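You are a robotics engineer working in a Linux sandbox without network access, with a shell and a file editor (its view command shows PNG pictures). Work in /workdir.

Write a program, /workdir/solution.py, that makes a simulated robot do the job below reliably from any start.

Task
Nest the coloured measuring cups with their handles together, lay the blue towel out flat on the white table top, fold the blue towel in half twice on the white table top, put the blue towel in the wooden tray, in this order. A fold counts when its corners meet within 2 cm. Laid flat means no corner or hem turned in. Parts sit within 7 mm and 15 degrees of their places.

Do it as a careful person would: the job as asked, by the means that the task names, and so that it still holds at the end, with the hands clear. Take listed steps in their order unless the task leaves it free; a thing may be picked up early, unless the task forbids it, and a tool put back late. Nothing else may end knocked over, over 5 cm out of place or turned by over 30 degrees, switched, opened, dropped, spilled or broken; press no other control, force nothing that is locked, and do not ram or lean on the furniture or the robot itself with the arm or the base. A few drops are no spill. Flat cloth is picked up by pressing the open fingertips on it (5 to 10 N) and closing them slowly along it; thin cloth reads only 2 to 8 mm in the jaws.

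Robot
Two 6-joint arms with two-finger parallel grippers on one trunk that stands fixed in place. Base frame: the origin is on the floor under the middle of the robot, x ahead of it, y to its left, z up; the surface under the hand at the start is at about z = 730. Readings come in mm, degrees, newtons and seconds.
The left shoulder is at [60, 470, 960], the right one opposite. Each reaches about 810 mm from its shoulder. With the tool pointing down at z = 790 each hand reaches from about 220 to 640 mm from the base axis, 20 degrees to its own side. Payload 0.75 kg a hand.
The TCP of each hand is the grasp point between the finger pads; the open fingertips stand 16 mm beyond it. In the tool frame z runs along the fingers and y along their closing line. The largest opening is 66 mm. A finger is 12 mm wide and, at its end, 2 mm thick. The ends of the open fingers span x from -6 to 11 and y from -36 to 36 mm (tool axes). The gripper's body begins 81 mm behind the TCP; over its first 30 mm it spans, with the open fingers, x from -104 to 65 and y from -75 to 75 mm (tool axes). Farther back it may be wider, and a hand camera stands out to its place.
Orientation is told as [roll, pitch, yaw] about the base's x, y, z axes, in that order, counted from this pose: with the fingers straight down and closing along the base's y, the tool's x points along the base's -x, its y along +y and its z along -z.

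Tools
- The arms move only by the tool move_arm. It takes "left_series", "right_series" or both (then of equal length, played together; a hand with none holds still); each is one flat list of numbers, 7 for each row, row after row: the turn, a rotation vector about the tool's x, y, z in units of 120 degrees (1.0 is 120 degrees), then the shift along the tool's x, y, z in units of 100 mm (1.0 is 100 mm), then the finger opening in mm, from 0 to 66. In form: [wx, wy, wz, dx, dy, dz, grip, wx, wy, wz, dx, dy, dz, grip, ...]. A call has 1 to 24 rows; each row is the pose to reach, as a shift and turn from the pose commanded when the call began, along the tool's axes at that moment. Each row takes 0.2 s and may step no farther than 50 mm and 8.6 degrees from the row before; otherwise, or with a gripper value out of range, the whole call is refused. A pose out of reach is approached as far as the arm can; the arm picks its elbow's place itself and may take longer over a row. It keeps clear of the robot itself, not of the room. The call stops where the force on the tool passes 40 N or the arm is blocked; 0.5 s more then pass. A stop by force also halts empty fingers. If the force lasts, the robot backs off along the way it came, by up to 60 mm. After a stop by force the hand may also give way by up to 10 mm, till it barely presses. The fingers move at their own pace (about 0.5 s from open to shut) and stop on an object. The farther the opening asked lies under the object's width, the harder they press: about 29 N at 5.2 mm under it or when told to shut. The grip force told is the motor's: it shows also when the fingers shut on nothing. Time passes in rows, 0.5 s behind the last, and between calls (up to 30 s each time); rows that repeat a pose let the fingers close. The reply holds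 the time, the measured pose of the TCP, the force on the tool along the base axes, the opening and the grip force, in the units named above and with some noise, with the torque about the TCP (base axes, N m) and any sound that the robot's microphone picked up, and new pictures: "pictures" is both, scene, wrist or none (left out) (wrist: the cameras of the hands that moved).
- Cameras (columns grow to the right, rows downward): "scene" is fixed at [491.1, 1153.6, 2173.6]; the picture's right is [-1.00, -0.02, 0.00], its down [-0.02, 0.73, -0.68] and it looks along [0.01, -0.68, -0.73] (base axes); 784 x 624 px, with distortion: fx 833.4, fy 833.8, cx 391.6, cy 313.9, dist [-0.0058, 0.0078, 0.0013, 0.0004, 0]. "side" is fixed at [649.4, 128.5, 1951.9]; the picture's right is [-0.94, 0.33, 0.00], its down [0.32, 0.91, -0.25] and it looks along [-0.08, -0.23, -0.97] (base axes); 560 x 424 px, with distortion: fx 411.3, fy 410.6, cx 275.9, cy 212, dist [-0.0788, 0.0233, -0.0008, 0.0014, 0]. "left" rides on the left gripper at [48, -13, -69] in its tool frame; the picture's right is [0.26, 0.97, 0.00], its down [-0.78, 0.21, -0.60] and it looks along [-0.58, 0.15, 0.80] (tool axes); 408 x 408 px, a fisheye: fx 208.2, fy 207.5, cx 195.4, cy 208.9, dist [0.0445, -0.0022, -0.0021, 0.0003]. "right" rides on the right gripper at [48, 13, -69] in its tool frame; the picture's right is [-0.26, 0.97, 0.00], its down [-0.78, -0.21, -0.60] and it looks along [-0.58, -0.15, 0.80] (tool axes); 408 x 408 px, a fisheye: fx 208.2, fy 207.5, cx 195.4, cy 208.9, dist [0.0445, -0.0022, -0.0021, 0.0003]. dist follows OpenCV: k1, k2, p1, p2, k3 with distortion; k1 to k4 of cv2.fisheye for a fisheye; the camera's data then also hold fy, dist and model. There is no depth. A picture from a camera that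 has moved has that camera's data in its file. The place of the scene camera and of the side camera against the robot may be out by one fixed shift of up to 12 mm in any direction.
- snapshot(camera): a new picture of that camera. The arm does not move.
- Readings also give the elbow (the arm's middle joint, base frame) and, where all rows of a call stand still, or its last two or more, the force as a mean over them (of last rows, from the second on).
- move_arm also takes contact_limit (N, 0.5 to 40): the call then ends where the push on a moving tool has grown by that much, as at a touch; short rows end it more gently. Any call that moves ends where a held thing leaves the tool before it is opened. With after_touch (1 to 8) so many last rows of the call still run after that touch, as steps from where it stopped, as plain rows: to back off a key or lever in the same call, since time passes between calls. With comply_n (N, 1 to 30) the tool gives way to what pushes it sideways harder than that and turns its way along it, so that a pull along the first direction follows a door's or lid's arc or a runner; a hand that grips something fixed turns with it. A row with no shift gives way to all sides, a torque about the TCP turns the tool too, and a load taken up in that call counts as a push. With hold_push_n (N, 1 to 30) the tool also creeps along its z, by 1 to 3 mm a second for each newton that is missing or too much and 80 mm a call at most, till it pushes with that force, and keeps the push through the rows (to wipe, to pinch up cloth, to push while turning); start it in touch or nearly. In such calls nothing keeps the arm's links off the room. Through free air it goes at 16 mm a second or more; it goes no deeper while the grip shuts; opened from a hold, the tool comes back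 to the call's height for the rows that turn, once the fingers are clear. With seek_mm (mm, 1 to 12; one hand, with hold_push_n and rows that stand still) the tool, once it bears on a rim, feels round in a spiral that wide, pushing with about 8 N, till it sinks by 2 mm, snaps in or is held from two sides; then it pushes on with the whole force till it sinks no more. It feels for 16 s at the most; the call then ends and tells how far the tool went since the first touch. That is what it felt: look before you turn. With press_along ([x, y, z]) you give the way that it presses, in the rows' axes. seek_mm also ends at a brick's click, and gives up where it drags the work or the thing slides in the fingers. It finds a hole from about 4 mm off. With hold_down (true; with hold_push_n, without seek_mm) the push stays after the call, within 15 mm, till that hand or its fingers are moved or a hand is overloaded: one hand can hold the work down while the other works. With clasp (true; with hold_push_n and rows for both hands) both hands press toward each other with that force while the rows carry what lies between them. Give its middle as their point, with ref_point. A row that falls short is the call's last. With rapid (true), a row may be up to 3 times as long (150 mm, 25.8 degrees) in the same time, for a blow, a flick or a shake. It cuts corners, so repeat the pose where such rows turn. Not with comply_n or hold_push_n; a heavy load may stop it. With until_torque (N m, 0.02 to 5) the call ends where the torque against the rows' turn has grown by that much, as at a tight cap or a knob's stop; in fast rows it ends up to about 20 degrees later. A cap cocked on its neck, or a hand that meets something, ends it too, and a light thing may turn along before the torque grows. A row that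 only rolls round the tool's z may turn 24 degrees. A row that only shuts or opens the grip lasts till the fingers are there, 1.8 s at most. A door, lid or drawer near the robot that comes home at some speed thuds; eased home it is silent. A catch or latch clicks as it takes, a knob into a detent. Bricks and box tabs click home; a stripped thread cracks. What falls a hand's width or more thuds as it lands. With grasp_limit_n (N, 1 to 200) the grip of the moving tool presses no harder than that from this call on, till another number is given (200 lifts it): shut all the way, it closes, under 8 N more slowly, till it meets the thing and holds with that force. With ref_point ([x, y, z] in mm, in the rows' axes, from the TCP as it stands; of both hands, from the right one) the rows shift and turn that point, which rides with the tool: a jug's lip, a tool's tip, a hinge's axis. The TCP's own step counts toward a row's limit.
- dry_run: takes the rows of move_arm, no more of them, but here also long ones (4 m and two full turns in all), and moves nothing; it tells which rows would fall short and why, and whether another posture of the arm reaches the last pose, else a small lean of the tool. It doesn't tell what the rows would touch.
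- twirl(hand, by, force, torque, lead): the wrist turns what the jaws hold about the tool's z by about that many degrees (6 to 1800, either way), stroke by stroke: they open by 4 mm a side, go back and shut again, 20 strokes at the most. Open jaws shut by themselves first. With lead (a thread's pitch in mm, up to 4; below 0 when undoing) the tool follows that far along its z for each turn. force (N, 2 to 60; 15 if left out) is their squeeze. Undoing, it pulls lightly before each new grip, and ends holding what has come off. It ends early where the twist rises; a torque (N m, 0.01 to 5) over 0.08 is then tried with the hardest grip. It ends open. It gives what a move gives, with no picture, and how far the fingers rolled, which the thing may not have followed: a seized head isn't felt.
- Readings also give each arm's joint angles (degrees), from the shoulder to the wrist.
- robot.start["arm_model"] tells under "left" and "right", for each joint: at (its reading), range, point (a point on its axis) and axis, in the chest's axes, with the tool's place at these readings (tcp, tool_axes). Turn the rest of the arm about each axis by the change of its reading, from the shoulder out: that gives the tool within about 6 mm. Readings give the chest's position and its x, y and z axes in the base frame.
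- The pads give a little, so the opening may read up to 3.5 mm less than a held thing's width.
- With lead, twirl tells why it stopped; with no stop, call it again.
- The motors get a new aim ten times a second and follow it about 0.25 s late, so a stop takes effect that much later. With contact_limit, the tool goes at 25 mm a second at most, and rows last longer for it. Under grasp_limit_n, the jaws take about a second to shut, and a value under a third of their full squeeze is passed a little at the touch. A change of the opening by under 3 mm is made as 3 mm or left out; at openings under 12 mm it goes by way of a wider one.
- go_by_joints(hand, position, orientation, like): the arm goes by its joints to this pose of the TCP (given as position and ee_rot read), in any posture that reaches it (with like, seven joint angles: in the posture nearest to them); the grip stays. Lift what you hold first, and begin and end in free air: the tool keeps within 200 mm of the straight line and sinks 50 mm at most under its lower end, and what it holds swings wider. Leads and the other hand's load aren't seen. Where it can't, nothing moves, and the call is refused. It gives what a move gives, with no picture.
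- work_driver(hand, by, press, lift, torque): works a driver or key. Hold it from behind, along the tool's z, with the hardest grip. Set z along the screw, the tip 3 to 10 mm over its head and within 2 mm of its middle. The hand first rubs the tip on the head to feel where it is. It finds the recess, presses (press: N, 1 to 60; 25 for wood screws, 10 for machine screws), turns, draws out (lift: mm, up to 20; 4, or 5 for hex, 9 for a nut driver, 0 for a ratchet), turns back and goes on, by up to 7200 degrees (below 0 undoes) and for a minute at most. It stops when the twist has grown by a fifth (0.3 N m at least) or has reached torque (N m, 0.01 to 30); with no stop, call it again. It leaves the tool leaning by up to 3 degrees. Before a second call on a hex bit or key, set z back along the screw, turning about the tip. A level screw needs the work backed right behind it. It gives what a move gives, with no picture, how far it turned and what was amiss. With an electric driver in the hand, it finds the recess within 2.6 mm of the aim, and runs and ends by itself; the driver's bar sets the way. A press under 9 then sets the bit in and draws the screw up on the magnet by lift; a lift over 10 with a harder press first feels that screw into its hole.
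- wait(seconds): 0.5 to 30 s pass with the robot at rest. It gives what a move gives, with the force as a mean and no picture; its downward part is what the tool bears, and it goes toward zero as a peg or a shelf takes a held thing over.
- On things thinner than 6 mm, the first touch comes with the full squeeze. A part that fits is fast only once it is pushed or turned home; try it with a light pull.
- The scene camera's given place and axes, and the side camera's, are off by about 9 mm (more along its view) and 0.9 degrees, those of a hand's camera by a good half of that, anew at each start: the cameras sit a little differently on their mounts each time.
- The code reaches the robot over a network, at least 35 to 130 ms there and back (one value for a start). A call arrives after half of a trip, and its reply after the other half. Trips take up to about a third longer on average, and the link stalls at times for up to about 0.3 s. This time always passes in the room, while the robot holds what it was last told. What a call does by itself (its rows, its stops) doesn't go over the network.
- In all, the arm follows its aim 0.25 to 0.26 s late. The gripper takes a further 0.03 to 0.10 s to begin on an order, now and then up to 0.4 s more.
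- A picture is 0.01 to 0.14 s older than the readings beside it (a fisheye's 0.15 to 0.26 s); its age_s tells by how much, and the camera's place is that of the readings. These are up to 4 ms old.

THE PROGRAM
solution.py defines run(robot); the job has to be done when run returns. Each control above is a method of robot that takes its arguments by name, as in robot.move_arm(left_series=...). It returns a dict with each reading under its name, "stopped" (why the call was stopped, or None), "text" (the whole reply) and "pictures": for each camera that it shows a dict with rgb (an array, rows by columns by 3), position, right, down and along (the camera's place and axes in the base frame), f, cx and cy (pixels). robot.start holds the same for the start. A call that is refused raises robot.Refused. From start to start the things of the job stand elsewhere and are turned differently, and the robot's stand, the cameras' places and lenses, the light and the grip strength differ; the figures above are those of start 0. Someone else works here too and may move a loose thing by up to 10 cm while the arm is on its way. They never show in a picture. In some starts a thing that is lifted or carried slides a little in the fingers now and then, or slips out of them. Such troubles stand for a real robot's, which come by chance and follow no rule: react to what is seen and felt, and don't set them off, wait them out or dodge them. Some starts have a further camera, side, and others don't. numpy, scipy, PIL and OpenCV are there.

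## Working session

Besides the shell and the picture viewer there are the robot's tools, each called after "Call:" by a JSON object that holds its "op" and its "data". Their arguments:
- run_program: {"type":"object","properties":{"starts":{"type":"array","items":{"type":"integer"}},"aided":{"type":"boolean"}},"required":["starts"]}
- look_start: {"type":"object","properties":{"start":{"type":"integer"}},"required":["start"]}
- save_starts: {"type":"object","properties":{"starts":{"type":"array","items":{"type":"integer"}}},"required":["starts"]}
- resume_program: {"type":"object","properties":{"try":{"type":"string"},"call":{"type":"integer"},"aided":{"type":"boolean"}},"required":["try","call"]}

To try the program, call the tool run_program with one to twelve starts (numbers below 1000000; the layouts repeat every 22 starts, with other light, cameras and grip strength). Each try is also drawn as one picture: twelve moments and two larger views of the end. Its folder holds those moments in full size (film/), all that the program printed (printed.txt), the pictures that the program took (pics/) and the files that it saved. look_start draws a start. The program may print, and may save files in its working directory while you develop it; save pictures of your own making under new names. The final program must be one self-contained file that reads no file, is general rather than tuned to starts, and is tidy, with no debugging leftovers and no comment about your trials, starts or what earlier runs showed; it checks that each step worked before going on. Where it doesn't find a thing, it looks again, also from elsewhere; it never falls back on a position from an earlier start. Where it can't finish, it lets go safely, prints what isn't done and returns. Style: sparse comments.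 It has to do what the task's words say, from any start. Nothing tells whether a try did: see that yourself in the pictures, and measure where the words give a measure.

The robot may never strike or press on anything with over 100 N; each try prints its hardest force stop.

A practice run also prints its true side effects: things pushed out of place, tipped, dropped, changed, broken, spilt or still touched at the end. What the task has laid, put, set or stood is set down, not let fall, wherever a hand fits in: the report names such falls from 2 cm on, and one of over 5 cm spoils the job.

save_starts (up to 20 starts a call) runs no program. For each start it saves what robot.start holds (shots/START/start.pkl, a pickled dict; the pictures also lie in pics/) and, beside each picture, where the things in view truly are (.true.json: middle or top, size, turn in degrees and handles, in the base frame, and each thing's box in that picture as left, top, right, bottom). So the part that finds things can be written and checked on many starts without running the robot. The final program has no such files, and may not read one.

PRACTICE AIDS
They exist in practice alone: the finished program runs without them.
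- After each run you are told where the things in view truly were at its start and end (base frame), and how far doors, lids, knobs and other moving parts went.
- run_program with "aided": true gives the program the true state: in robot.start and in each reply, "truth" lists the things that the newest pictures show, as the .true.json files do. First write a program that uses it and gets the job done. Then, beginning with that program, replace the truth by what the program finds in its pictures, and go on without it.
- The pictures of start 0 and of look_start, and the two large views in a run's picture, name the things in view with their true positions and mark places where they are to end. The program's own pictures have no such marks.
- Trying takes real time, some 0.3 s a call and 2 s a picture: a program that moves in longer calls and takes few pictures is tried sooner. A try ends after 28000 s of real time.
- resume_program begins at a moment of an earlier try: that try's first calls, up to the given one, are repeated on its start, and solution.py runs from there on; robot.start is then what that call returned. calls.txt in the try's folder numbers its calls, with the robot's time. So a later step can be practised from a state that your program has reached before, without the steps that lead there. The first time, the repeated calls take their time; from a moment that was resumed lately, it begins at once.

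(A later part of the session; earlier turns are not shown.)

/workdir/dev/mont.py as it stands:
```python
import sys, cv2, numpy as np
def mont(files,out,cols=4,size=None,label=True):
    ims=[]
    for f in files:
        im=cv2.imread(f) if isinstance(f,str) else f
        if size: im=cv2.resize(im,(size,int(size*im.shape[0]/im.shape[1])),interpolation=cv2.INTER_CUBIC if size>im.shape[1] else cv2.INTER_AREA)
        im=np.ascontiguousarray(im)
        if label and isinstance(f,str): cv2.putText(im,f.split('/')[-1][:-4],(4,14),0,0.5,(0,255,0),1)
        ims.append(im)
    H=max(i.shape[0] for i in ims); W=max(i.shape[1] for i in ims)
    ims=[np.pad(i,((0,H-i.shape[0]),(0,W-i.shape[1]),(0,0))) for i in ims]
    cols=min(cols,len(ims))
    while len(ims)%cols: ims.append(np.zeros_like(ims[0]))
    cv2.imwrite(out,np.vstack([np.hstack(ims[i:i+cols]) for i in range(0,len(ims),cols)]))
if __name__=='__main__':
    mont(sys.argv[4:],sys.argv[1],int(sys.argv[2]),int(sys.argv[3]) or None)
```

```bash
cd /workdir; cat src/p5_cloth.py src/p6_hands.py
```

```text
# ---------------------------------------------------------------- seeing the towel and the tray

LENGTH, WIDTH = 430.0, 292.0
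TRAY = 290.0, 230.0, 30.0
TRAY_FLOOR = 6.0
MAP = np.stack(np.meshgrid(np.arange(130, 800, CELL), np.arange(-740, 360, CELL), [TABLE]), -1)[:, :, 0]


def disc(radius):
    return cv2.getStructuringElement(cv2.MORPH_ELLIPSE, (2 * round(radius / CELL) + 1,) * 2)


def on_map(image, points):
    return sample(image, (np.asarray(points)[..., :2] - MAP[0, 0, :2]) / CELL)


def finger_points(opening, side):
    """Points on the edges of one finger, in the tool's frame."""
    s = np.linspace(0, 1, 12)[:, None, None]
    tip = np.array([[-6, 0, 15], [11, 0, 15], [-6, 3, 15], [11, 3, 15]])
    root = np.array([[-22, 0, -62], [22, 0, -62], [-22, 44, -62], [22, 44, -62]])
    return (tip + s * (root - tip) + [0, opening / 2, 0]).reshape(-1, 3) * [1, side, 1]


def unblocked(view):
    """From 0 on the fingers, the lens's rim and other dark things to 1 well clear of them."""
    free = np.uint8(~cv2.morphologyEx(np.uint8(view.dark), cv2.MORPH_OPEN, np.ones((5, 5))).astype(bool))
    for side in (-1, 1):
        uv = view.pixels(carry(inv(view.arm.mount), finger_points(view.opening, side)))
        cv2.fillConvexPoly(free, cv2.convexHull(np.int32(uv)), 0)
    free[[0, -1]] = free[:, [0, -1]] = 0
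    return ((cv2.distanceTransform(free, cv2.DIST_L2, 3) - 5) / 12).clip(0, 1)


def blueness(view):
    r, g, b = cv2.split(view.image)
    return np.minimum(b - r, 3.5 * np.minimum(g - r, b - g)) / (b + r + 0.1)


def woodness(view):
    return np.float32((view.hue > 14) & (view.hue < 48) & (view.saturation > 0.27))


def mosaic(views, measure, level):
    """Lays a measure of the pictures out on MAP, favouring near views. Also tells which cells were seen."""
    points = MAP + UP * (level - TABLE)
    total = weight = 0
    for view in views:
        uv = view.project(points)
        share = sample(unblocked(view), uv) * np.float32(300 / norm(points - view.pose[:3, 3])) ** 8
        total, weight = total + share * sample(measure(view), uv), weight + share
    return total / (weight + 1e-9), weight > 1e-4


def largest_patch(mask):
    count, labels, stats, _ = cv2.connectedComponentsWithStats(np.uint8(mask))
    if count < 2:
        return np.zeros(mask.shape, np.uint8)
    return np.uint8(binary_fill_holes(labels == 1 + stats[1:, cv2.CC_STAT_AREA].argmax()))


def outline_of(mask):
    """The mask's edge as points CELL apart, anticlockwise from above."""
    contour = max(cv2.findContours(mask, cv2.RETR_EXTERNAL, cv2.CHAIN_APPROX_NONE)[0], key=len)[::-1, 0]
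    points = MAP[contour[:, 1], contour[:, 0]]
    points = (points + np.roll(points, 1, 0) + np.roll(points, -1, 0)) / 3
    run = np.r_[0, norm(np.diff(points, axis=0)).cumsum()]
    return np.stack([np.interp(np.arange(0, run[-1], CELL), run, p) for p in points.T], 1)


def line_through(points):
    """A point and a direction, running from the first of the points to the last."""
    dx, dy, x, y = cv2.fitLine(np.float32(points[:, :2]), cv2.DIST_HUBER, 2, 0.01, 0.01)[:, 0]
    along = np.array([dx, dy, 0.0])
    return np.array([x, y, TABLE]), along * (1 if along @ (points[-1] - points[0]) > 0 else -1)


def crossing(first, second):
    (p, u), (q, v) = first, second
    return p + u * np.cross(q - p, v)[2] / (np.cross(u, v)[2] + 1e-9)


class Corner:
    """A place where the outline turns; blunt is how much of its apex is missing."""

    def __init__(self, points):
        middle = len(points) // 2
        before, after = line_through(points[:middle - 5]), line_through(points[middle + 6:])
        self.angle = 180 - (bearing(after[1]) - bearing(before[1]) + 90) % 360 + 90
        self.inward = bearing(after[1]) + self.angle / 2
        self.apex = crossing(before, after) if self.angle > 20 else points[middle]
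        self.blunt = norm(points - self.apex).min()
        self.tip = self.apex + heading(self.inward) * max(0, self.blunt - 5)
        self.square = abs(self.angle - 90) < 16 and self.blunt < 8


class Chart:
    """The towel as seen from above."""

    def __init__(self, views, level=TABLE + 1):
        self.shade, seen = mosaic(views, blueness, level)
        strongest = cv2.dilate(self.shade, disc(7))
        blue = (self.shade > 0.07) & (self.shade > 0.4 * strongest) & (cv2.dilate(strongest, disc(20)) > 0.22)
        self.mask = largest_patch(cv2.morphologyEx(np.uint8(blue), cv2.MORPH_CLOSE, disc(24)))
        self.area = self.mask.sum() * CELL**2
        self.found = self.area > 2500
        self.corners, self.whole = [], False
        if not self.found:
            return
        self.middle = MAP[self.mask > 0].mean(0)
        self.outline = points = outline_of(self.mask)
        unseen = on_map(cv2.dilate(np.uint8(~seen), disc(12)), points[None])[0] > 0
        self.whole = not unseen.any()
        back, on = unit(points - np.roll(points, 20, 0)), unit(np.roll(points, -20, 0) - points)
        turning = np.degrees(np.arctan2(np.cross(back, on)[:, 2], (back * on).sum(1)))
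        for k in np.flatnonzero((turning > 42) & (turning == maximum_filter1d(turning, 41, mode="wrap"))):
            near = np.arange(k - 28, k + 29) % len(points)
            if not unseen[near[15:-15]].any():
                self.corners.append(Corner(points[near]))

    def hem(self, start, end):
        """From 0 to 1, how well the checks to the left of this line run along it."""
        along = unit(end - start)
        s, t = np.meshgrid(np.arange(30, norm(end - start) - 30, CELL), np.arange(8, 62, CELL))
        points = start + s[..., None] * along + t[..., None] * np.cross(UP, along)
        strip, cloth = on_map(self.shade, points), on_map(self.mask, points)
        size = 27, 27
        level = cv2.blur(strip, size)
        stripes = sum(cv2.blur((cv2.blur(strip, way) - level) ** 2, size) for way in ((27, 1), (1, 27)))
        return float((cloth * stripes / (cv2.blur((strip - level) ** 2, size) + 1e-4)).mean())

    def rectangle(self):
        """The four corners of straight lines fitted to the outline, and how far the outline strays from these."""
        box = np.array([at(p, TABLE) for p in cv2.boxPoints(cv2.minAreaRect(np.float32(self.outline[:, :2])))])
        box = box if np.cross(box[1] - box[0], box[2] - box[1])[2] > 0 else box[::-1]
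        points = self.outline
        for _ in range(2):
            ways = unit(np.roll(box, -1, 0) - box)
            depths = np.cross(ways, points[:, None] - box)[..., 2]
            sides = [points[depths.argmin(1) == k] for k in range(4)]
            if min(map(len, sides)) < 10:
                return box, math.inf
            lines = [line_through(side[(side @ way).argsort()]) for side, way in zip(sides, ways)]
            box = np.array([crossing(lines[k - 1], lines[k]) for k in range(4)])
        return box, float(np.abs(depths.min(1)).max())

    def measures(self, across, along):
        """Tells whether the towel is a clean rectangle of about this size, along being its extent from left to right."""
        if not self.whole:
            return False
        box, stray = self.rectangle()
        box = np.roll(box, -(box[:, 1] - box[:, 0]).argmax(), 0)
        sides = norm(np.roll(box, -1, 0) - box)
        print('   box', sides, round(stray, 1), [round(self.hem(box[k - 1], box[k]), 2) for k in range(4)] if stray < 99 else '')  # DEBUG
        self.box = box
        return stray < 9 and np.abs(sides - [along, across] * 2).max() < 11


def find_tray(views):
    """The tray's pose, with x along it, or None."""
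    wood, seen = mosaic(views, woodness, TABLE + TRAY[2])
    wood = np.float32(np.where(seen, wood, 0.5))
    x, y = np.meshgrid(*[np.arange(-200, 201, CELL)] * 2)
    best = 0.7, None
    for yaw in range(-90, 90, 3):
        along, across = heading(yaw), heading(yaw + 90)
        outside = np.maximum(np.abs(x * along[0] + y * along[1]) - TRAY[0] / 2, np.abs(x * across[0] + y * across[1]) - TRAY[1] / 2)
        inner, rim, ring = outside < -20, (outside >= -20) & (outside < 0), (outside >= 0) & (outside < 16)
        scores = cv2.filter2D(wood, -1, np.float32(0.2 * inner / inner.sum() + 0.8 * rim / rim.sum() - ring / ring.sum()))
        cell = np.unravel_index(scores.argmax(), scores.shape)
        if scores[cell] > best[0]:
            best = scores[cell], standing(*MAP[cell][:2], yaw, TABLE + TRAY_FLOOR)
    print('   tray', round(float(best[0]), 2), None if best[1] is None else (best[1][:2, 3], round(yaw_of(best[1]))))  # DEBUG
    return best[1]


def near_edge(views):
    """The x from which on the table is there."""
    top, _ = mosaic(views, lambda view: np.float32((view.saturation < 0.2) | (blueness(view) > 0.07)), TABLE)
    rows = np.abs(MAP[:, 0, 1] + 100) < 200
    gaps = MAP[0, (top[rows].mean(0) < 0.7) & (MAP[0, :, 0] < 330), 0]
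    return gaps.max(initial=MAP[0, 0, 0])


# ---------------------------------------------------------------- handling cloth

PINCH = 50.0
PRESS = 7.0
HAND = np.vstack([finger_points(PINCH, -1), finger_points(PINCH, 1),
                  [[x, y, -58] for x in (35, 68) for y in (-32, 0, 32)],
                  [[x, y, -81] for x in np.linspace(-104, 65, 6) for y in np.linspace(-75, 75, 5)]])


def fingertips(point, yaw, lean=0.0, toward=None):
    """The tool's pose that has the ends of its fingers at point."""
    return hand_pose(point + UP * 6 * abs(math.sin(math.radians(lean))), yaw, lean, toward) @ pose((-PAD, 0, -TIP))


def tip_of(T):
    return carry(T, (PAD, 0, TIP))


def tilted(T, angle, toward):
    """Turns the tool about its fingertips so that they point more toward the given bearing."""
    return pose(tip_of(T), turn(angle * heading(toward - 90))) @ pose(-tip_of(T)) @ T


def outstretched(arm, T):
    """Leans the tool away from the shoulder as far as the reach demands."""
    toward = bearing(tip_of(T) - arm.shoulder)
    for angle in range(0, 112, 2):
        if strain(arm, tilted(T, angle, toward)) < 563:
            break
    return tilted(T, angle, toward)


def scooping(pin, inward, yaw, opening):
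    """One fingertip on the folded towel at pin, the other on the table outside its corner."""
    opening = max(opening, 6)
    roll = min(24, math.degrees(math.asin(min(1, 6 / opening))))
    between = -math.cos(math.radians(roll)) * heading(inward) + math.sin(math.radians(roll)) * UP
    return tilted(fingertips(pin + between * opening / 2, yaw), roll, inward)


def stroke(rig, paths, openings, push):
    """Presses the fingertips down while they slide through the poses and the openings."""
    aims, grips = {}, {}
    for arm, path in paths.items():
        goals = [arm.goal]
        for T in path:
            goals.append(arm.solve(T, goals[-1]))
            if goals[-1] is None:
                raise Trouble(f"the {arm.name} hand cannot reach {T[:3, 3].round()}")
        arm.way = np.zeros(6)
        aims[arm] = arm.aims(goals[:1], push / 2) + arm.aims(goals[:1] * 2 + goals[1:], push)
        grips[arm] = np.r_[[arm.grip] * 3, openings]
    rig.send(aims, grips, landed=True)


def steps(start, end):
    """Openings from start to end, in steps that the gripper makes properly."""
    return np.linspace(start, end, int(abs(end - start) / 4.9) + 1)[1:]


def rub(rig, slides, opening, push=PRESS):
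    """Opens or shuts the fingers along the cloth while each hand slides by the given amount."""
    openings = steps(next(iter(slides)).grip, opening)
    shares = np.arange(1, len(openings) + 1) / len(openings)
    stroke(rig, {arm: [shifted(arm.wanted(), by * s) for s in shares] for arm, by in slides.items()}, openings, push)


def alight(rig, poses, opening):
    """Comes down from above until the fingertips just touch."""
    for arm in poses:
        arm.grip = opening
    bring(rig, {arm: shifted(T, UP * 80) for arm, T in poses.items()})
    rig.follow({arm: [shifted(T, UP * h) for h in (45, 28, 16, 11, 7, 4, 2)] for arm, T in poses.items()})


def bring(rig, poses):
    goals = {arm: reach_for(arm, T) for arm, T in poses.items()}
    if any(q is None for q in goals.values()):
        raise Trouble("a place is out of reach")
    rig.travel(goals)


def rise(rig, arms, height=70.0):
    rig.follow({arm: [shifted(arm.wanted(), UP * h) for h in (8, 25, height)] for arm in arms})


def sweep(rig, stations, step=20.0):
    """Takes the hands through a list of stations, each a pose per arm, and checks that they still hold."""
    rig.follow({arm: [station[arm] for station in stations] for arm in stations[0]}, step=step)
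    if not all(arm.holds() for arm in stations[0]):
        raise Trouble("the towel slipped")
```

```bash
cd /workdir; cat src/p7_towel.py
```

```text
# ---------------------------------------------------------------- spreading, folding and stowing the towel

class Fold:
    """A fold made by pinching both ends of its crease, lifting, and laying the doubled towel down again."""

    def __init__(self, opening, push, turning, laying):
        self.opening, self.push, self.turning, self.laying = opening, push, turning, laying


# Stations: distance from the place of the crease, height, roll of the hands.
FOLDS = [Fold(50, 7.0, (190, 230, 10), [(275, 225, 15), (255, 202, 15), (215, 190, 15), (185, 173, 15),
                                        (140, 140, 20), (70, 70, 25), (20, 10, 28)]),
         Fold(66, 3.5, (150, 155, 10), [(205, 150, 15), (185, 126, 15), (145, 113, 15), (115, 96, 18),
                                        (70, 62, 25), (20, 12, 28)])]
CREASE = np.array([335.0, -76.0, TABLE])
SIZES = [(WIDTH - 3, LENGTH), (LENGTH / 2 - 3, WIDTH), (WIDTH / 2, LENGTH / 2 - 3)]


class Towel:
    def __init__(self, rig, cups):
        self.rig, self.cups = rig, cups
        self.sides = {rig.left: 1, rig.right: -1}
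        self.tray = self.heights = self.near = None
        self.middle = -90.0
        self.laid = []

    # What is where

    def look_at_tray(self):
        """Finds the tray and notes how high things stand on the table. Returns the pictures."""
        rig, arm, views = self.rig, self.rig.right, []
        arm.grip = OPEN
        place = at((450, -470), 0) if self.tray is None else self.tray[:3, 3]
        for aside in ((0, -5), (90, 50), (-90, 50), (0, 150)):
            bring(rig, {arm: outstretched(arm, fingertips(at(place[:2] + aside, TABLE + 270), 90))})
            views += rig.look(arm)
            self.tray = find_tray(views)
            if self.tray is not None and norm((self.tray[:3, 3] - place)[:2]) < 45 + 100 * (len(views) > 1):
                break
        if self.tray is None:
            raise Trouble("the tray is not to be seen")
        outside = (np.abs(carry(inv(self.tray), MAP)[..., :2]) - np.array(TRAY[:2]) / 2).max(-1)
        self.heights = np.float32(np.where(outside > 0, 0, np.where(outside > -12, TRAY[2], TRAY_FLOOR)))
        for cup in self.cups:
            for point, radius in zip(*cup.footprint()):
                self.heights[norm((MAP - point)[..., :2]) < radius] = cup.foot + cup.height - TABLE
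        lane = self.heights[:, np.abs(MAP[0, :, 0] - 520) < 30].any(1)
        ys = MAP[:, 0, 1]
        self.middle = (ys[lane & (ys < -90)].max(initial=-400) + ys[lane & (ys > -90)].min(initial=220)) / 2
        return views

    def scan(self):
        rig, views = self.rig, []
        for x, aside in ((335, 150), (490, 170)):
            for arm in rig.arms:
                arm.grip = OPEN
            bring(rig, {arm: outstretched(arm, fingertips(np.array([x, self.middle + 15 + side * aside, TABLE + 235]), -10 * side))
                        for arm, side in self.sides.items()})
            views += rig.look(*rig.arms)
        self.near = near_edge(views) if self.near is None else self.near
        return Chart(views)

    def touches(self, T):
        points = carry(T, HAND)
        heights = on_map(cv2.dilate(self.heights, disc(7)), points[None])[0]
        return ((heights > TRAY_FLOOR) & (points[:, 2] < TABLE + heights + 8)).any()

    def pinch_pose(self, arm, point, yaw, slack=20, flips=(0,)):
        """The easiest pose for a pinch at point whose ridge runs about along yaw, or None."""
        options = []
        point = at(point, TABLE + min(TRAY_FLOOR, on_map(self.heights, point[None, None])[0, 0]))
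        for twist in range(-slack, slack + 1, 10):
            for flip in flips:
                for lean in (0, 10, -10, 20, -20, 28, -28, 35, -35):
                    T = fingertips(point, yaw + twist + flip, lean)
                    if strain(arm, T) < 578 and (T[:3, 3] - 200 * T[:3, 2])[0] > 185:
                        options.append((abs(lean) + abs(twist) + 0.1 * flip + 0.6 * max(0, strain(arm, T) - 550), T))
        for _, T in sorted(options, key=lambda option: option[0]):
            qs = [reach_for(arm, shifted(T, UP * h)) for h in (0, 80)]
            if all(q is not None and arm.room(q) > 2 and q[4] > 12 for q in qs) and not self.touches(T):
                return T
        return None

    @staticmethod
    def bite(chart, corner):
        """The point nearest to the corner at which both fingertips are on the cloth."""
        inward = heading(corner.inward)
        across = np.cross(UP, inward) * (PINCH / 2 + 3)
        for inset in range(26 if corner.blunt > 8 else 34, 60, 3):
            point = corner.tip + inward * inset
            if on_map(chart.mask, np.array([[point - across, point + across]])).all():
                break
        return point

    def pinch(self, poses, slides=None):
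        alight(self.rig, poses, PINCH)
        rub(self.rig, slides or {arm: 0 * UP for arm in poses}, 0)
        rise(self.rig, poses)
        print('   pinched', [(arm.name, tip_of(poses[arm]).round(), arm.width) for arm in poses])  # DEBUG
        if not all(arm.holds() for arm in poses):
            raise Trouble("a pinch missed the towel")

    def let_go(self):
        """Lays down whatever the hands still hold and lifts them clear."""
        rig = self.rig
        empty = [arm for arm in rig.arms if not arm.holds() and arm.wanted()[2, 3] < TABLE + 110]
        if empty:
            rig.fingers(empty, PINCH)
            rig.follow({arm: [outstretched(arm, shifted(arm.wanted(), UP * h)) for h in (20, 100)] for arm in empty})
        holding = [arm for arm in rig.arms if arm.holds()]
        if not holding:
            return
        if len(holding) == 1:
            park(rig, rig.left if holding[0] is rig.right else rig.right)
        paths = {}
        for arm in holding:
            tip = tip_of(arm.wanted())
            spot = at(tip[:2].clip((320, self.middle - 180), (560, self.middle + 180)), TABLE)
            heights = max(70, (tip[2] - TABLE) / 2), 70, 18
            paths[arm] = [outstretched(arm, fingertips(spot + UP * h, bearing(arm.wanted()[:3, 1]) - 90)) for h in heights]
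        rig.follow(paths, step=25)
        rig.fingers(holding, PINCH)
        rig.follow({arm: [path[1], outstretched(arm, shifted(path[1], UP * 60))] for arm, path in paths.items()})

    # Spreading

    def trail(self, chart):
        """Hangs the towel from the right hand and draws it out, so that its lowest corner trails behind."""
        rig, arm = self.rig, self.rig.right
        spots = [(self.bite(chart, corner), corner.inward) for corner in sorted(chart.corners, key=lambda c: -c.tip[1])]
        inside = MAP[cv2.erode(chart.mask, disc(20)) > 0][::60]
        spots += [(point, 45) for point in inside[norm(inside - arm.shoulder).argsort()]]
        grasp = next((T for T in (self.pinch_pose(arm, *spot, slack=60) for spot in spots) if T is not None), None)
        if grasp is None:
            return self.fetch(spots)
        park(rig, rig.left)
        self.pinch({arm: grasp})
        bring(rig, {arm: outstretched(arm, fingertips(np.array([380, -120, TABLE + 300]), 20, 20, 50))})
        stations = [((360, 90, 535), 60, 80), ((358, 70, 490), 65, 74), ((355, -20, 415), 75, 62),
                    ((350, -210, 265), 90, 42), ((340, -400, 110), 90, 25)]
        stations = [{arm: fingertips(np.array(point) + UP * TABLE, yaw, lean)} for point, yaw, lean in stations]
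        sweep(rig, stations[:1], 30)
        rig.note(rig.robot.wait(seconds=1.0))
        sweep(rig, stations[1:])
        return None

    def fetch(self, spots):
        """Draws a towel that the right hand cannot reach to the middle."""
        arm = self.rig.left
        grasp = next((T for T in (self.pinch_pose(arm, *spot, slack=90) for spot in spots) if T is not None), None)
        if grasp is None:
            raise Trouble("the towel is out of reach")
        self.pinch({arm: grasp})
        sweep(self.rig, [{arm: outstretched(arm, fingertips(np.array([380, -60, TABLE + h]), -45))} for h in (250, 120)])

    def double_over(self, chart):
        """Lays the towel out doubled along a diagonal, which bares all four corners."""
        rig, left, right = self.rig, self.rig.left, self.rig.right
        self.trail(chart)
        if not right.holds():
            return self.let_go()
        left.grip = OPEN
        bring(rig, {left: outstretched(left, fingertips(np.array([370, 50, TABLE + 220]), 0))})
        chart = Chart(rig.look(left))
        self.last = chart  # DEBUG
        corner = max(chart.corners, key=lambda c: c.tip[1], default=None)
        if corner is None:
            raise Trouble("the towel's lowest corner is not to be seen")
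        point = self.bite(chart, corner)
        span = norm(point - tip_of(right.tool())) + 20
        grasp = self.pinch_pose(left, point, corner.inward, slack=40)
        print('   trailed', corner.tip, round(corner.angle), round(corner.blunt), round(corner.inward), 'span', round(span))  # DEBUG
        if span < 405 or grasp is None:
            return self.let_go()
        self.pinch({left: grasp})
        width = min(span - 10, 440)

        def pair(x, height):
            return {arm: outstretched(arm, fingertips(np.array([x, self.middle + side * width / 2, TABLE + height]), -90 * side, 10))
                    for arm, side in self.sides.items()}

        start = self.near + 10 if self.near > 245 else 255
        sweep(rig, [pair(330, 240), pair(start, 290)], 25)
        sweep(rig, [pair(start + x, height) for x, height in ((7, 235), (35, 215), (145, 118), (255, 22))])
        rig.fingers(rig.arms, PINCH)
        rig.follow({arm: [pair(start + 260, height)[arm] for height in (45, 120)] for arm in rig.arms})
        return None

    def hems(self, chart):
        """Pairs of corners joined by a long hem that lies on top, the left one first, with the side the cloth is on."""
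        found = []
        for a in chart.corners:
            for b in chart.corners:
                if 335 < norm(b.tip - a.tip) < 455 and abs((b.tip - a.tip)[1]) > 200:
                    score, beyond = chart.hem(a.tip, b.tip), b.tip[1] < a.tip[1]
                    print('   hem', a.tip[:2], b.tip[:2], round(score, 2), a.square, b.square)  # DEBUG
                    if score > 0.5:
                        found.append((score, (a, b) if beyond else (b, a), beyond))
        return found

    def site(self):
        """The middle of the place for the flat towel, and the bearing of its short sides."""
        free = cv2.distanceTransform(np.uint8(self.heights == 0), cv2.DIST_L2, 5) * CELL
        s, t = np.meshgrid(np.linspace(-WIDTH / 2, WIDTH / 2 + 60, 12), [-LENGTH / 2, LENGTH / 2])
        best = -math.inf, None
        for angle in (-12, -8, -4, 0):
            d, n = heading(angle), heading(angle + 90)
            for x in range(390, 461, 10):
                for y in range(-120, -29, 5):
                    middle = np.array([x, y, TABLE])
                    sides = middle + s[..., None] * d + t[..., None] * n
                    reach = max(strain(arm, fingertips(middle - side * 126 * d, angle, 35)) for arm, side in self.sides.items())
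                    start = norm((middle + 229 * d + 195 * n - self.rig.left.shoulder)[:2])
                    margins = np.array([on_map(free, sides).min(), sides[..., 0].min() - self.near + 15, 590 - reach, 2 * (755 - start)])
                    best = max(best, (-np.exp(-margins / 10).sum(), (middle, angle)), key=lambda option: option[0])
        return best[1]

    def lay(self, chart, corners, away):
        """Lifts the towel by two corners and draws it down onto the table, toward the robot or away from it."""
        rig = self.rig
        hem = corners[1].tip - corners[0].tip
        poses, slides = {}, {}
        for (arm, side), corner in zip(self.sides.items(), corners):
            poses[arm] = self.pinch_pose(arm, self.bite(chart, corner), corner.inward, 30 if away else 10, (0, 180) if away else (0,))
            if poses[arm] is None:
                return False
            askew = abs(wrap(corner.inward - bearing(side * hem)))
            slides[arm] = heading(corner.inward) * min(22, askew / 2)
        self.pinch(poses, slides)
        middle, angle = self.site()
        d, n = heading(angle), heading(angle + 90)
        slack = min(max(LENGTH - norm(hem), 0), 50 if all(corner.square for corner in corners) else 10)
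        width = norm(tip_of(rig.left.wanted()) - tip_of(rig.right.wanted())) + slack
        yaws = {arm: bearing(T[:3, 1]) - 90 + wrap(angle - 90 - bearing(hem)) for arm, T in poses.items()}
        print('   lay', 'away' if away else 'final', middle, angle, round(width), yaws.values())  # DEBUG

        def pair(s, height):
            return {arm: outstretched(arm, fingertips(middle + s * d + side * width / 2 * n + UP * height, yaws[arm]))
                    for arm, side in self.sides.items()}

        self.laid.append(away)
        if away:
            sweep(rig, [pair(-60, 280), pair(-205, 335)], 30)
            sweep(rig, [pair(*station) for station in ((-205, 262), (-185, 245), (-120, 235), (0, 135), (110, 20))])
            rig.fingers(rig.arms, PINCH)
            rig.follow({arm: [pair(115, height)[arm] for height in (45, 120)] for arm in rig.arms})
        else:
            sweep(rig, [pair(-30, 200), pair(120, 305), pair(229, 310)], 30)
            sweep(rig, [pair(*station) for station in ((223, 255), (203, 242), (133, 235), (13, 135), (-92, 30), (-105, 3))])
            rub(rig, {arm: -25 * heading(yaws[arm]) for arm in rig.arms}, 55, 5)
            rise(rig, rig.arms)
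        return True

    def spread(self, chart):
        """Takes one step toward a flat towel. Corners that hung free in one lay are clean for the next."""
        if len(self.laid) < 5:
            options = []
            for score, corners, beyond in self.hems(chart):
                clean = beyond and all(corner.square for corner in corners)
                if clean and self.laid[-1:] != [False]:
                    options.append((score + 1, corners, False))
                else:
                    options.append((score + 0.2 * (not beyond), corners, not clean))
            for _, corners, away in sorted(options, key=lambda option: -option[0]):
                if self.lay(chart, corners, away):
                    return
        self.laid = []
        self.double_over(chart)

    # Folding

    def fold(self, box, fold):
        """Halves the towel; box holds its corners anticlockwise from the near left one."""
        rig = self.rig
        near, far = (box[0] + box[1]) / 2, (box[2] + box[3]) / 2
        middle, across, width = (near + far) / 2, bearing(near - far), norm(near - far) - 38
        leans = {}

        def bar(centre, height, across, roll, leans):
            return {arm: tilted(fingertips(centre + side * width / 2 * heading(across) + UP * height,
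                                           across + 90 + 90 * side, side * leans[arm]), roll, across - 90)
                    for arm, side in self.sides.items()}

        for arm in rig.arms:
            leans[arm] = next((lean for lean in range(20, 36) if strain(arm, bar(middle, 0, across, 0, {
                rig.left: lean, rig.right: lean})[arm]) < 556), 36)
        print('   fold', middle, round(across), round(width), leans.values())  # DEBUG
        alight(rig, bar(middle, 0, across, 0, leans), fold.opening)
        still = {arm: 0 * UP for arm in rig.arms}
        rub(rig, still, 0, fold.push)
        print('   shut', [(arm.width, arm.squeeze) for arm in rig.arms])  # DEBUG
        if not all(arm.holds() and arm.width < 8 for arm in rig.arms):
            rub(rig, still, fold.opening, fold.push)
            raise Trouble("the crease did not come up between the fingers")
        d, easy = heading(-8), {rig.left: 10, rig.right: 5}
        s, height, roll = fold.turning
        stations = [bar(middle, h, across, 0, leans) for h in (10, 40, height - 12)]
        stations.append(bar(CREASE + s * d, height, 125, roll, {rig.left: 25, rig.right: 15}))
        stations += [bar(CREASE + s * d, height, 82, roll, easy) for s, height, roll in fold.laying]
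        stations = [{arm: outstretched(arm, T) for arm, T in station.items()} for station in stations]
        sweep(rig, stations[:5])
        sweep(rig, stations[5:], 15)
        rig.fingers(rig.arms, 24)
        rig.follow({arm: [shifted(T, -17 * d + UP * 15), outstretched(arm, shifted(T, -28 * d + UP * 70))]
                    for arm, T in stations[-1].items()}, step=15)

    # Stowing

    def stow(self, box):
        """Takes the folded towel by the corner where its four tips meet and lays it into the tray."""
        rig, arm = self.rig, self.rig.right
        corner = box[2]
        inward = bearing(unit(box[1] - corner) + unit(box[3] - corner))
        park(rig, rig.left)
        self.look_at_tray()
        pin, yaw = corner + 40 * heading(inward), inward - 90
        alight(rig, {arm: scooping(pin, inward, yaw, 60)}, 60)
        openings = steps(60, 0)
        stroke(rig, {arm: [shifted(scooping(pin, inward, yaw, opening), UP * 2) for opening in openings]}, openings, 5)
        print('   scooped', arm.width, arm.squeeze)  # DEBUG

        def way(*stations):
            return [{arm: outstretched(arm, tilted(fingertips(point, yaw), roll, yaw + 90))} for point, yaw, roll in stations]

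        d = heading(inward)
        sweep(rig, way((pin + UP * 12, yaw, 18), (pin + 15 * d + UP * 65, yaw, 8)))
        rig.look(arm)  # DEBUG
        along = yaw_of(self.tray) + (34 if self.tray[0, 3] > 420 else 214)
        n, centre, turned = heading(along), self.tray[:3, 3], along + 11 - 90
        sweep(rig, way((pin + 60 * d + UP * 170, yaw, 0), (pin + 70 * d + UP * 265, yaw, 0),
                       (centre + 145 * n + UP * 275, turned, 0)), 25)
        sweep(rig, way(*[(centre + s * n + UP * height, turned, roll) for s, height, roll in (
            (145, 240, 0), (130, 221, 5), (95, 207, 10), (45, 172, 15), (-25, 98, 18), (-85, 22, 22))]), 15)
        pin = centre - 91 * n
        rig.move(arm, *[shifted(scooping(pin, along + 11, turned, 0), UP * h) for h in (8, 4, 2)])
        openings = steps(6, 48)
        stroke(rig, {arm: [shifted(scooping(pin, along + 11, turned, opening), UP * 2) for opening in openings]}, openings, 2)
        rise(rig, [arm])

    def stowed(self):
        """Tells whether the towel lies folded within the tray, and returns what is seen of it."""
        chart = Chart(self.look_at_tray(), TABLE + TRAY_FLOOR + 3)
        self.last = chart  # DEBUG
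        if not chart.whole:
            return False, chart
        inside = np.abs(carry(inv(self.tray), chart.outline)[:, :2]).max(0) < np.array(TRAY[:2]) / 2 - 5
        size = np.sort(cv2.minAreaRect(np.float32(chart.outline[:, :2]))[1])
        print('   stowed', inside, size, round(chart.area))  # DEBUG
        return inside.all() and np.abs(size - SIZES[2]).max() < 25, chart

    def finish(self):
        folds = None
        self.look_at_tray()
        for _ in range(24):
            try:
                chart = self.scan()
                self.last = chart  # DEBUG
                if not chart.found:
                    folds, chart = None, self.stowed()[1]
                if not chart.found:
                    raise Trouble("the towel is not to be seen")
                stages = [0] if folds is None else range(folds, min(folds + 2, 3))
                folds = next((stage for stage in stages if chart.measures(*SIZES[stage])), None)
                print('state', folds, round(chart.area / LENGTH / WIDTH, 2), self.rig.robot.t, len(self.rig.robot.log) - 1 + self.rig.robot.base, truth_of(self.rig.robot))  # DEBUG
                if folds is None:
                    self.spread(chart)
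                elif folds < 2:
                    self.fold(chart.box, FOLDS[folds])
                else:
                    self.stow(chart.box)
                    if self.stowed()[0]:
                        return
            except Trouble as trouble:
                print(trouble)
                self.let_go()
        raise Trouble("the towel is not folded in the tray")
```

```bash
cd /workdir; cat src/p3_sight.py; cat tmp/vw.py; ls runs | tail -20; nproc; free -g | head -2
```

```text
# ---------------------------------------------------------------- seeing the cups

# name, radius, height, hue range, least saturation; largest first
CUP_KINDS = [("red", 59.85, 46.6, -12, 9, 0.40), ("orange", 44.9, 45.9, 10, 31, 0.62),
             ("yellow", 41.2, 45.4, 35, 60, 0.40), ("green", 35.1, 44.6, 95, 160, 0.25),
             ("teal", 30.5, 44.0, 165, 201, 0.30), ("pink", 26.05, 42.9, 305, 347, 0.22),
             ("purple", 19.45, 42.4, 235, 290, 0.28)]
HANDLE = 50.0
WALL = 2.0
CELL = 2.0
GRID = np.stack(np.meshgrid(np.arange(100, 920, CELL), np.arange(-420, 440, CELL), [TABLE]), -1)[:, :, 0]


def peak(scores, near=None, within=None):
    if near is not None:
        scores = np.where(norm((GRID - near)[..., :2]) < within, scores, -1)
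    best = np.unravel_index(scores.argmax(), scores.shape)
    return GRID[best], float(scores[best])


def balance(view):
    """Adds the picture's colours relative to the white table top."""
    height, width = view.rgb.shape[:2]
    uv = np.stack(np.meshgrid(np.arange(4, width, 4), np.arange(4, height, 4)), -1).reshape(-1, 2)
    x, y, _ = view.on_plane(uv, TABLE).T
    colours = view.rgb[uv[:, 1], uv[:, 0]].astype(float)
    bright = colours.max(1)
    pale = (colours.min(1) > 0.55 * bright) & (bright < 250) & (colours[:, 2] < 1.15 * colours[:, 0])
    on_table = pale & (x > 270) & (x < 800) & (y > -400) & (y < 240)
    pick = on_table if on_table.sum() > 60 else pale
    pick &= bright > 0.6 * np.percentile(bright[pick], 80)
    view.white = np.median(colours[pick], 0).astype(np.float32)
    view.image = cv2.GaussianBlur(view.rgb.astype(np.float32), (0, 0), 0.6) / view.white
    view.hue, view.saturation, view.value = cv2.split(cv2.cvtColor(view.image, cv2.COLOR_RGB2HSV))
    view.dark = (view.value < 0.36) & (view.saturation * view.value < 0.09)
    return view


class Cup:
    """One measuring cup; its frame sits in the middle of its foot, with x along the handle."""

    def __init__(self, name, radius, height, hue_from, hue_to, saturation):
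        self.name, self.radius, self.height = name, radius, height
        self.colour = hue_from, hue_to, saturation
        self.pose = None
        self.nested = self.shifted = False
        self.foot = TABLE

    def mask(self, view, vivid=False):
        """Pixels of the cup's colour; vivid leaves out what could be wood or floor tiles."""
        low, high, saturation = self.colour
        mask = ((view.hue - low) % 360 < high - low) & (view.saturation > min(saturation, 0.33)) & ~view.dark
        if vivid and saturation > 0.5:
            mask &= (view.saturation > saturation) & (view.value > 0.5)
        return np.float32(mask)

    def scores(self, view):
        """For each place on GRID, how well the cup's colour fills a disc of its size at rim and foot level."""
        mask = np.float32(binary_fill_holes(self.mask(view, vivid=True)))
        hull = sample(mask, view.project(GRID + UP * (self.foot - TABLE + self.height)))
        if not self.nested:
            hull *= sample(mask, view.project(GRID))
        span = CELL * np.arange(-(self.radius + 12) // CELL, (self.radius + 12) // CELL + 2)
        r = np.hypot(*np.meshgrid(span, span))
        disc, ring = r < self.radius - 1, (r > self.radius + 3) & (r < self.radius + 12)
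        return cv2.filter2D(hull, -1, np.float32(disc / disc.sum() - ring / ring.sum()), borderType=cv2.BORDER_CONSTANT)

    def handle_yaw(self, view, place):
        """The bearing of the handle, and how clearly it shows."""
        yaws = np.arange(0, 360, 2)
        along = np.array([heading(a) for a in yaws])[:, None, None]
        across = np.cross(UP, along)
        reach = np.arange(self.radius + 8, self.radius + HANDLE - 3, 3)[None, :, None, None]
        mask = self.mask(view)

        def cover(offsets):
            points = place + UP * self.height + along * reach + across * np.array(offsets)[:, None]
            return sample(mask, view.project(points.reshape(len(yaws), -1, 3))).mean(1)

        score = cover([-6, -3, 0, 3, 6]) - cover([-18, -14, 14, 18])
        score = (score + np.roll(score, 1) + np.roll(score, -1)) / 3
        return float(yaws[score.argmax()]), float(score.max())

    def outline(self, eye):
        """Points of the silhouette as seen from eye, their tangents and their outward directions."""
        radius, height = self.radius, self.height
        radial = np.array([heading(a) for a in np.arange(3, 360, 6)])
        near = radial @ eye > radius
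        if self.nested:
            radial, near = radial[~near], near[~near]
        points = [np.where(near[:, None], radial * (radius - 0.3) + UP * 0.3, radial * radius + UP * height)]
        tangents = [np.cross(UP, radial)]
        outward = [radial + np.where(near[:, None], -UP, UP) * 0.7]
        if not self.nested and norm(eye[:2]) > radius + 3:
            for side in (-1, 1):
                r = heading(bearing(eye) + side * math.degrees(math.acos(radius / norm(eye[:2]))))
                points.append(r * radius + UP * np.linspace(5, height - 5, 7)[:, None])
                tangents.append(np.tile(UP, (7, 1)))
                outward.append(np.tile(r, (7, 1)))
        x = np.linspace(4, HANDLE - 9, 8)
        half = 7.1 + 3.9 * x / HANDLE
        rim = np.vstack([np.c_[x, half], np.c_[x, -half], np.c_[[HANDLE] * 3, [-3, 0, 3]]])
        rim = np.c_[rim + [radius, 0], np.full(len(rim), height)]
        out = np.array([[0, 1, 0]] * 8 + [[0, -1, 0]] * 8 + [[1, 0, 0]] * 3, float)
        rim[:, 2] -= 2.5 * (((eye - rim) * out).sum(1) > 0)
        return np.vstack(points + [rim]), np.vstack(tangents + [np.cross(UP, out)]), np.vstack(outward + [out])

    def edges(self, view, seen, reach):
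        """Silhouette points, with the pixels and normals of the colour edges found within reach of them.

        seen is the cup's pose in the camera's frame.
        """
        points, tangents, outward = self.outline(inv(seen)[:3, 3])
        uv = view.pixels(carry(seen, points))
        along = view.pixels(carry(seen, points + tangents / 2)) - uv
        normals = unit(along[:, ::-1] * [1, -1])
        normals *= np.sign((normals * (view.pixels(carry(seen, points + outward / 2)) - uv)).sum(1))[:, None]
        offsets = np.arange(-reach - 3, reach + 3.01, 0.5)
        cut = sample(self.mask(view), uv[:, None] + normals[:, None] * offsets[:, None])
        steps = np.lib.stride_tricks.sliding_window_view(cut, 13, 1) @ (np.r_[np.ones(6), 0, -np.ones(6)] / 6)
        best = (steps - 0.3 * np.abs(offsets[6:-6]) / reach).argmax(1)
        found, offset = steps[np.arange(len(uv)), best] > 0.55, offsets[6:-6][best]
        for _ in range(2):
            line = uv[:, None] + normals[:, None] * (offset[:, None] + np.arange(-3, 3.01, 0.25))[..., None]
            colours = sample(view.image, line)
            colours -= 0.75 * colours.mean(2, keepdims=True)
            inside, outside = colours[:, :3].mean(1, keepdims=True), colours[:, -3:].mean(1, keepdims=True)
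            share = ((colours - outside) * (inside - outside)).sum(2) / (((inside - outside) ** 2).sum(2) + 1e-9)
            offset = offset + (share.clip(0, 1).mean(1) - 0.5) * 6.25
        found &= sample(np.float32(~view.dark), line[:, -4:]).min(1) > 0.5
        return points[found], (uv + normals * offset[:, None])[found], normals[found]

    def fit(self, view, guess, spread, reaches=(10, 5, 2.5, 2.5)):
        """Refines a pose; spread is the doubt about its six freedoms. Also tells how many edge points agree."""
        base, x = inv(view.pose) @ guess, np.zeros(6)
        for reach in reaches:
            edges = self.edges(view, base @ nudge(x), reach)
            if len(edges[0]) < 12:
                return guess, 0
            x = robust_fit(lambda x: misfit(view, base @ nudge(x), edges) + view.arm.blur, x, spread, max(0.5, reach / 4))
        return guess @ nudge(x), int((np.abs(misfit(view, base @ nudge(x), edges)) < 1.2).sum())

    def footprint(self, T=None):
        """Points that cover the cup as seen from above, with the radius around each."""
        along = np.r_[0, self.radius + np.array([12, 26, 40])]
        return carry(self.pose if T is None else T, np.c_[along, 0 * along, 0 * along]), np.array([self.radius, 11, 12, 12])

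    def track(self, view, guess):
        """Takes on the pose that fits near the guess, if there is one."""
        guess = standing(*guess[:2, 3], yaw_of(guess), self.foot)
        T, agree = self.fit(view, guess, [20, 20, 1, 0.15, 0.15, 5])
        if agree >= (20 if self.nested else 35):
            self.pose = T
        return self.pose is T

    def locate(self, view, within=140):
        """Updates the cup's pose from a picture; tells whether it was there to be seen."""
        known = self.pose
        place, score = peak(self.scores(view), None if known is None else known[:3, 3], within)
        if score > 0.45:
            yaw, clear = self.handle_yaw(view, at(place, self.foot))
            if clear > 0.45 and self.track(view, standing(*place[:2], yaw)):
                return True
        return known is not None and self.track(view, known)


def misfit(view, seen, edges):
    points, pixels, normals = edges
    return ((view.pixels(carry(seen, points)) - pixels) * normals).sum(1)


def robust_fit(residuals, x, spread, noise, rounds=4, mean=0.0):
    """Gauss-Newton fit that discounts outliers, with a Gaussian prior of the given spread about mean."""
    prior = 1 / np.asarray(spread, float) ** 2
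    for _ in range(rounds):
        r = residuals(x)
        J = np.stack([(residuals(x + 0.01 * step) - r) / 0.01 for step in np.eye(len(x))], 1)
        weights = 1 / (noise**2 + r**2)
        x = x - np.linalg.solve(J.T @ (J * weights[:, None]) + np.diag(prior), J.T @ (weights * r) + prior * (x - mean))
    return x


def standing(x, y, yaw, foot=TABLE):
    return pose((x, y, foot), turn(UP * yaw))


def yaw_of(T):
    return bearing(T[:3, 0])


def blue_of(view):
    return (view.hue > 200) & (view.hue < 235) & (view.saturation > 0.25) & ~view.dark


def bare_table(views):
    """The cells of GRID that most views show as bare white top."""
    bare = seen = 0
    for view in views:
        uv = view.project(GRID)
        cloth = cv2.dilate(sample(np.uint8(blue_of(view)), uv), np.ones((13, 13)))
        bare = bare + sample(np.float32((view.saturation < 0.2) & ~view.dark), uv) * (cloth == 0)
        seen = seen + sample(np.float32(~view.dark), uv)
    return cv2.medianBlur(np.uint8(bare > 0.45 * seen + 0.3), 5)


def on_grid(image, points):
    cells = (np.asarray(points).reshape(1, -1, 3)[..., :2] - GRID[0, 0, :2]) / CELL
    return np.concatenate([sample(image, part)[0] for part in np.array_split(cells, 1 + cells.shape[1] // 30000, 1)])


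# ---------------------------------------------------------------- calibration

ERROR_SPREAD = np.array([1.2, 0.5, 0.6, 3.5, 3.5, 3.5, 0.6, 0.6, 0.6, 0.4, 0.4, 0.4, 5, 5, 4, 0.4, 0.4, 0.01])
TIP_CORNERS = np.array([[8.5, -33.4, 13.8], [8.5, 33.4, 13.8]])


def seat_camera(arm, views):
    """Places the hand's camera by the open fingertips, which stay put while the background changes."""
    grey = np.percentile([view.image.max(2) for view in views], 80, axis=0).astype(np.float32)
    offsets = np.stack(np.meshgrid(np.arange(-36, 36, 0.25), np.arange(-36, 36, 0.25)), -1)

    def expected(x):
        return views[0].pixels(carry(inv(arm.mount), TIP_CORNERS) - x)

    corners = []
    for uv, other in zip(expected(0), expected(0)[::-1]):
        patch = sample(grey, uv + offsets)
        finger = np.uint8(patch < np.mean(np.percentile(patch, [4, 60])))
        _, labels, stats, _ = cv2.connectedComponentsWithStats(finger)
        points = offsets[labels == 1 + stats[1:, cv2.CC_STAT_AREA].argmax()]
        outward = points @ unit([0.35 * np.sign(other[0] - uv[0]), -1])
        corners.append(uv + points[outward > outward.max() - 0.3].mean(0))
    x = robust_fit(lambda x: (expected(x) - corners).ravel(), np.zeros(3), [99] * 3, 5)
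    if np.abs(expected(x) - corners).max() < 3 and norm(x) < 25:
        arm.mount = arm.mount @ pose(x)


def calibrate(rig, cups, views):
    """Finds the cups, and with them the errors of both arms. Returns the typical misfit in pixels."""
    own = [rig.arms.index(view.arm) for view in views]
    n = 2 * len(ERROR_SPREAD)

    def cameras(x):
        return [view.arm.camera(view.q, x[:n].reshape(2, -1)[k]) for view, k in zip(views, own)]

    def adopt(x):
        for arm, errors in zip(rig.arms, x[:n].reshape(2, -1)):
            arm.errors = errors.copy()
        for view, camera in zip(views, cameras(x)):
            view.pose = camera

    # First from the cups' colour blobs.
    x = np.concatenate([arm.errors for arm in rig.arms])
    adopt(x)
    for noise, scatter in ((8.0, 70), (3.0, 25)):
        known, places, spots = [], [], []
        for cup in cups:
            maps = [cup.scores(view) for view in views]
            votes = sum(cv2.dilate((m - 0.4).clip(0), np.ones((scatter // 2,) * 2)) for m in maps)
            middle = peak(cv2.blur(votes, (9, 9)))[0]
            peaks = [peak(m, middle, 1.3 * scatter) for m in maps]
            found = [(k, place + UP * cup.height / 2) for k, (place, score) in enumerate(peaks) if score > 0.55]
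            if len(found) >= 2:
                spots += [(k, len(known), views[k].project(place)) for k, place in found]
                places.append(np.median([place for _, place in found], 0))
                known.append(cup)
        if len(known) < 4:
            raise Trouble("too few cups in view to calibrate the arms")

        def blobs(x):
            eyes = [inv(camera) for camera in cameras(x)]
            middles = np.c_[x[n:].reshape(-1, 2), np.array(places)[:, 2]]
            return np.concatenate([views[k].pixels(carry(eyes[k], middles[i])) - uv for k, i, uv in spots])

        x = np.r_[x[:n], np.array(places)[:, :2].ravel()]
        spread = np.r_[ERROR_SPREAD, ERROR_SPREAD, np.full(2 * len(known), 1e5)]
        x = robust_fit(blobs, robust_fit(blobs, x, spread, 2 * noise), spread, noise / 2)
        adopt(x)

    # Then from their outlines, allowing for each camera's blur and a little play in each view.
    places = x[n:].reshape(-1, 2)
    yaws = [max((cup.handle_yaw(view, at(xy, TABLE)) for view in views), key=lambda found: found[1])[0]
            for cup, xy in zip(known, places)]
    m = n + 3 * len(known)
    x = np.r_[x[:n], np.c_[places, yaws].ravel(), np.zeros(2 + 6 * len(views))]
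    play = np.tile([0.5, 0.5, 0.5, 0.12, 0.12, 0.12], len(views))
    spread = np.r_[ERROR_SPREAD, ERROR_SPREAD, np.full(m - n, 1e5), 1, 1, play]

    def sights(x):
        poses = [standing(*place) for place in x[n:m].reshape(-1, 3)]
        eyes = [inv(camera @ nudge(play)) for camera, play in zip(cameras(x), x[m + 2:].reshape(-1, 6))]
        return [(view, cup, eye @ T, x[m + k]) for view, eye, k in zip(views, eyes, own) for cup, T in zip(known, poses)]

    for reach in (7, 3.5, 2.5):
        edges = [cup.edges(view, seen, reach) for view, cup, seen, _ in sights(x)]

        def outlines(x):
            return np.concatenate([misfit(view, seen, found) + blur for (view, _, seen, blur), found in zip(sights(x), edges)])

        x = robust_fit(outlines, x, spread / 2, reach / 3, rounds=2)
    adopt(x)
    for arm, blur in zip(rig.arms, x[m:]):
        arm.blur = blur
    for cup, place in zip(known, x[n:m].reshape(-1, 3)):
        cup.pose = standing(*place)
    return float(np.median(np.abs(outlines(x))))

import sys
exec(open('/workdir/dev/lib.py').read()); exec(open('/workdir/dev/devlib.py').read())
sys.path.insert(0,'/workdir/dev')
from mont import mont
def load(run): return pickle.load(open(f'/workdir/runs/{run}/log.pkl','rb'))
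def mkarm(d):
    a=Arm.__new__(Arm); a.__dict__.update(d); return a
def views_of(log,errs=None):
    out=[]
    for j,(n,k,r) in enumerate(log):
        if n=='snapshot' and k['camera'] in('left','right') and r.get('arms'):
            i=['left','right'].index(k['camera']); a=mkarm(r['arms'][i])
            if errs: a.errors,a.mount=errs[i]['errors'],errs[i]['mount']
            v=View(r['pictures'][k['camera']]); v.arm,v.q=a,a.q.copy(); v.pose=a.camera(v.q); v.j=j; v.opening=a.width; v.truth=things(r); out.append(v)
    return out
def draw(ch,views,truth=None,xr=(760,170),yr=(260,-440),level=TABLE+1,extra=()):
    im=np.stack([mosaic(views,lambda v:np.ascontiguousarray(v.image[...,c]),level)[0] for c in (2,1,0)],-1)
    xs=np.arange(xr[0],xr[1],-1.); ys=np.arange(yr[0],yr[1],-1.)
    P=np.stack([*np.meshgrid(xs,ys,indexing='ij'),np.zeros((len(xs),len(ys)))],-1)
    im=np.ascontiguousarray(np.uint8((on_map(np.float32(im),P)*190).clip(0,255)))
    px=lambda p:(int(round(yr[0]-p[1])),int(round(xr[0]-p[0])))
    if ch.found:
        cv2.polylines(im,[np.array([px(p) for p in ch.outline])],True,(0,160,0),1)
        for c in ch.corners:
            cv2.line(im,px(c.tip),px(c.tip+40*heading(c.inward)),(0,0,255) if c.square else (0,200,255),2); cv2.putText(im,f'{c.angle:.0f}/{c.blunt:.0f}',px(c.tip),0,0.55,(0,0,0),2)
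    if truth is not None:
        for i,p in enumerate(truth): cv2.circle(im,px(p),4,(255,0,255),1); cv2.putText(im,str(i),px(p+[14,14,0]),0,0.6,(255,0,255),2)
    for p in extra: cv2.circle(im,px(p),5,(0,255,255),-1)
    return im
def tcorn(v,G):
    for o in v.truth:
        if 'towel' in o['name']: return carry(G,o['own_corners'])
037_start0
038_start0
039_start0
040_start0
041_start0
042_start0
043_start0
044_start0
044_start1
044_start10
044_start13
044_start16
044_start17
044_start2
044_start3
044_start4
044_start5
044_start6
044_start7
045_start16
2
               total        used        free      shared  buff/cache   available
Mem:               3           0           3           0           0           3
```

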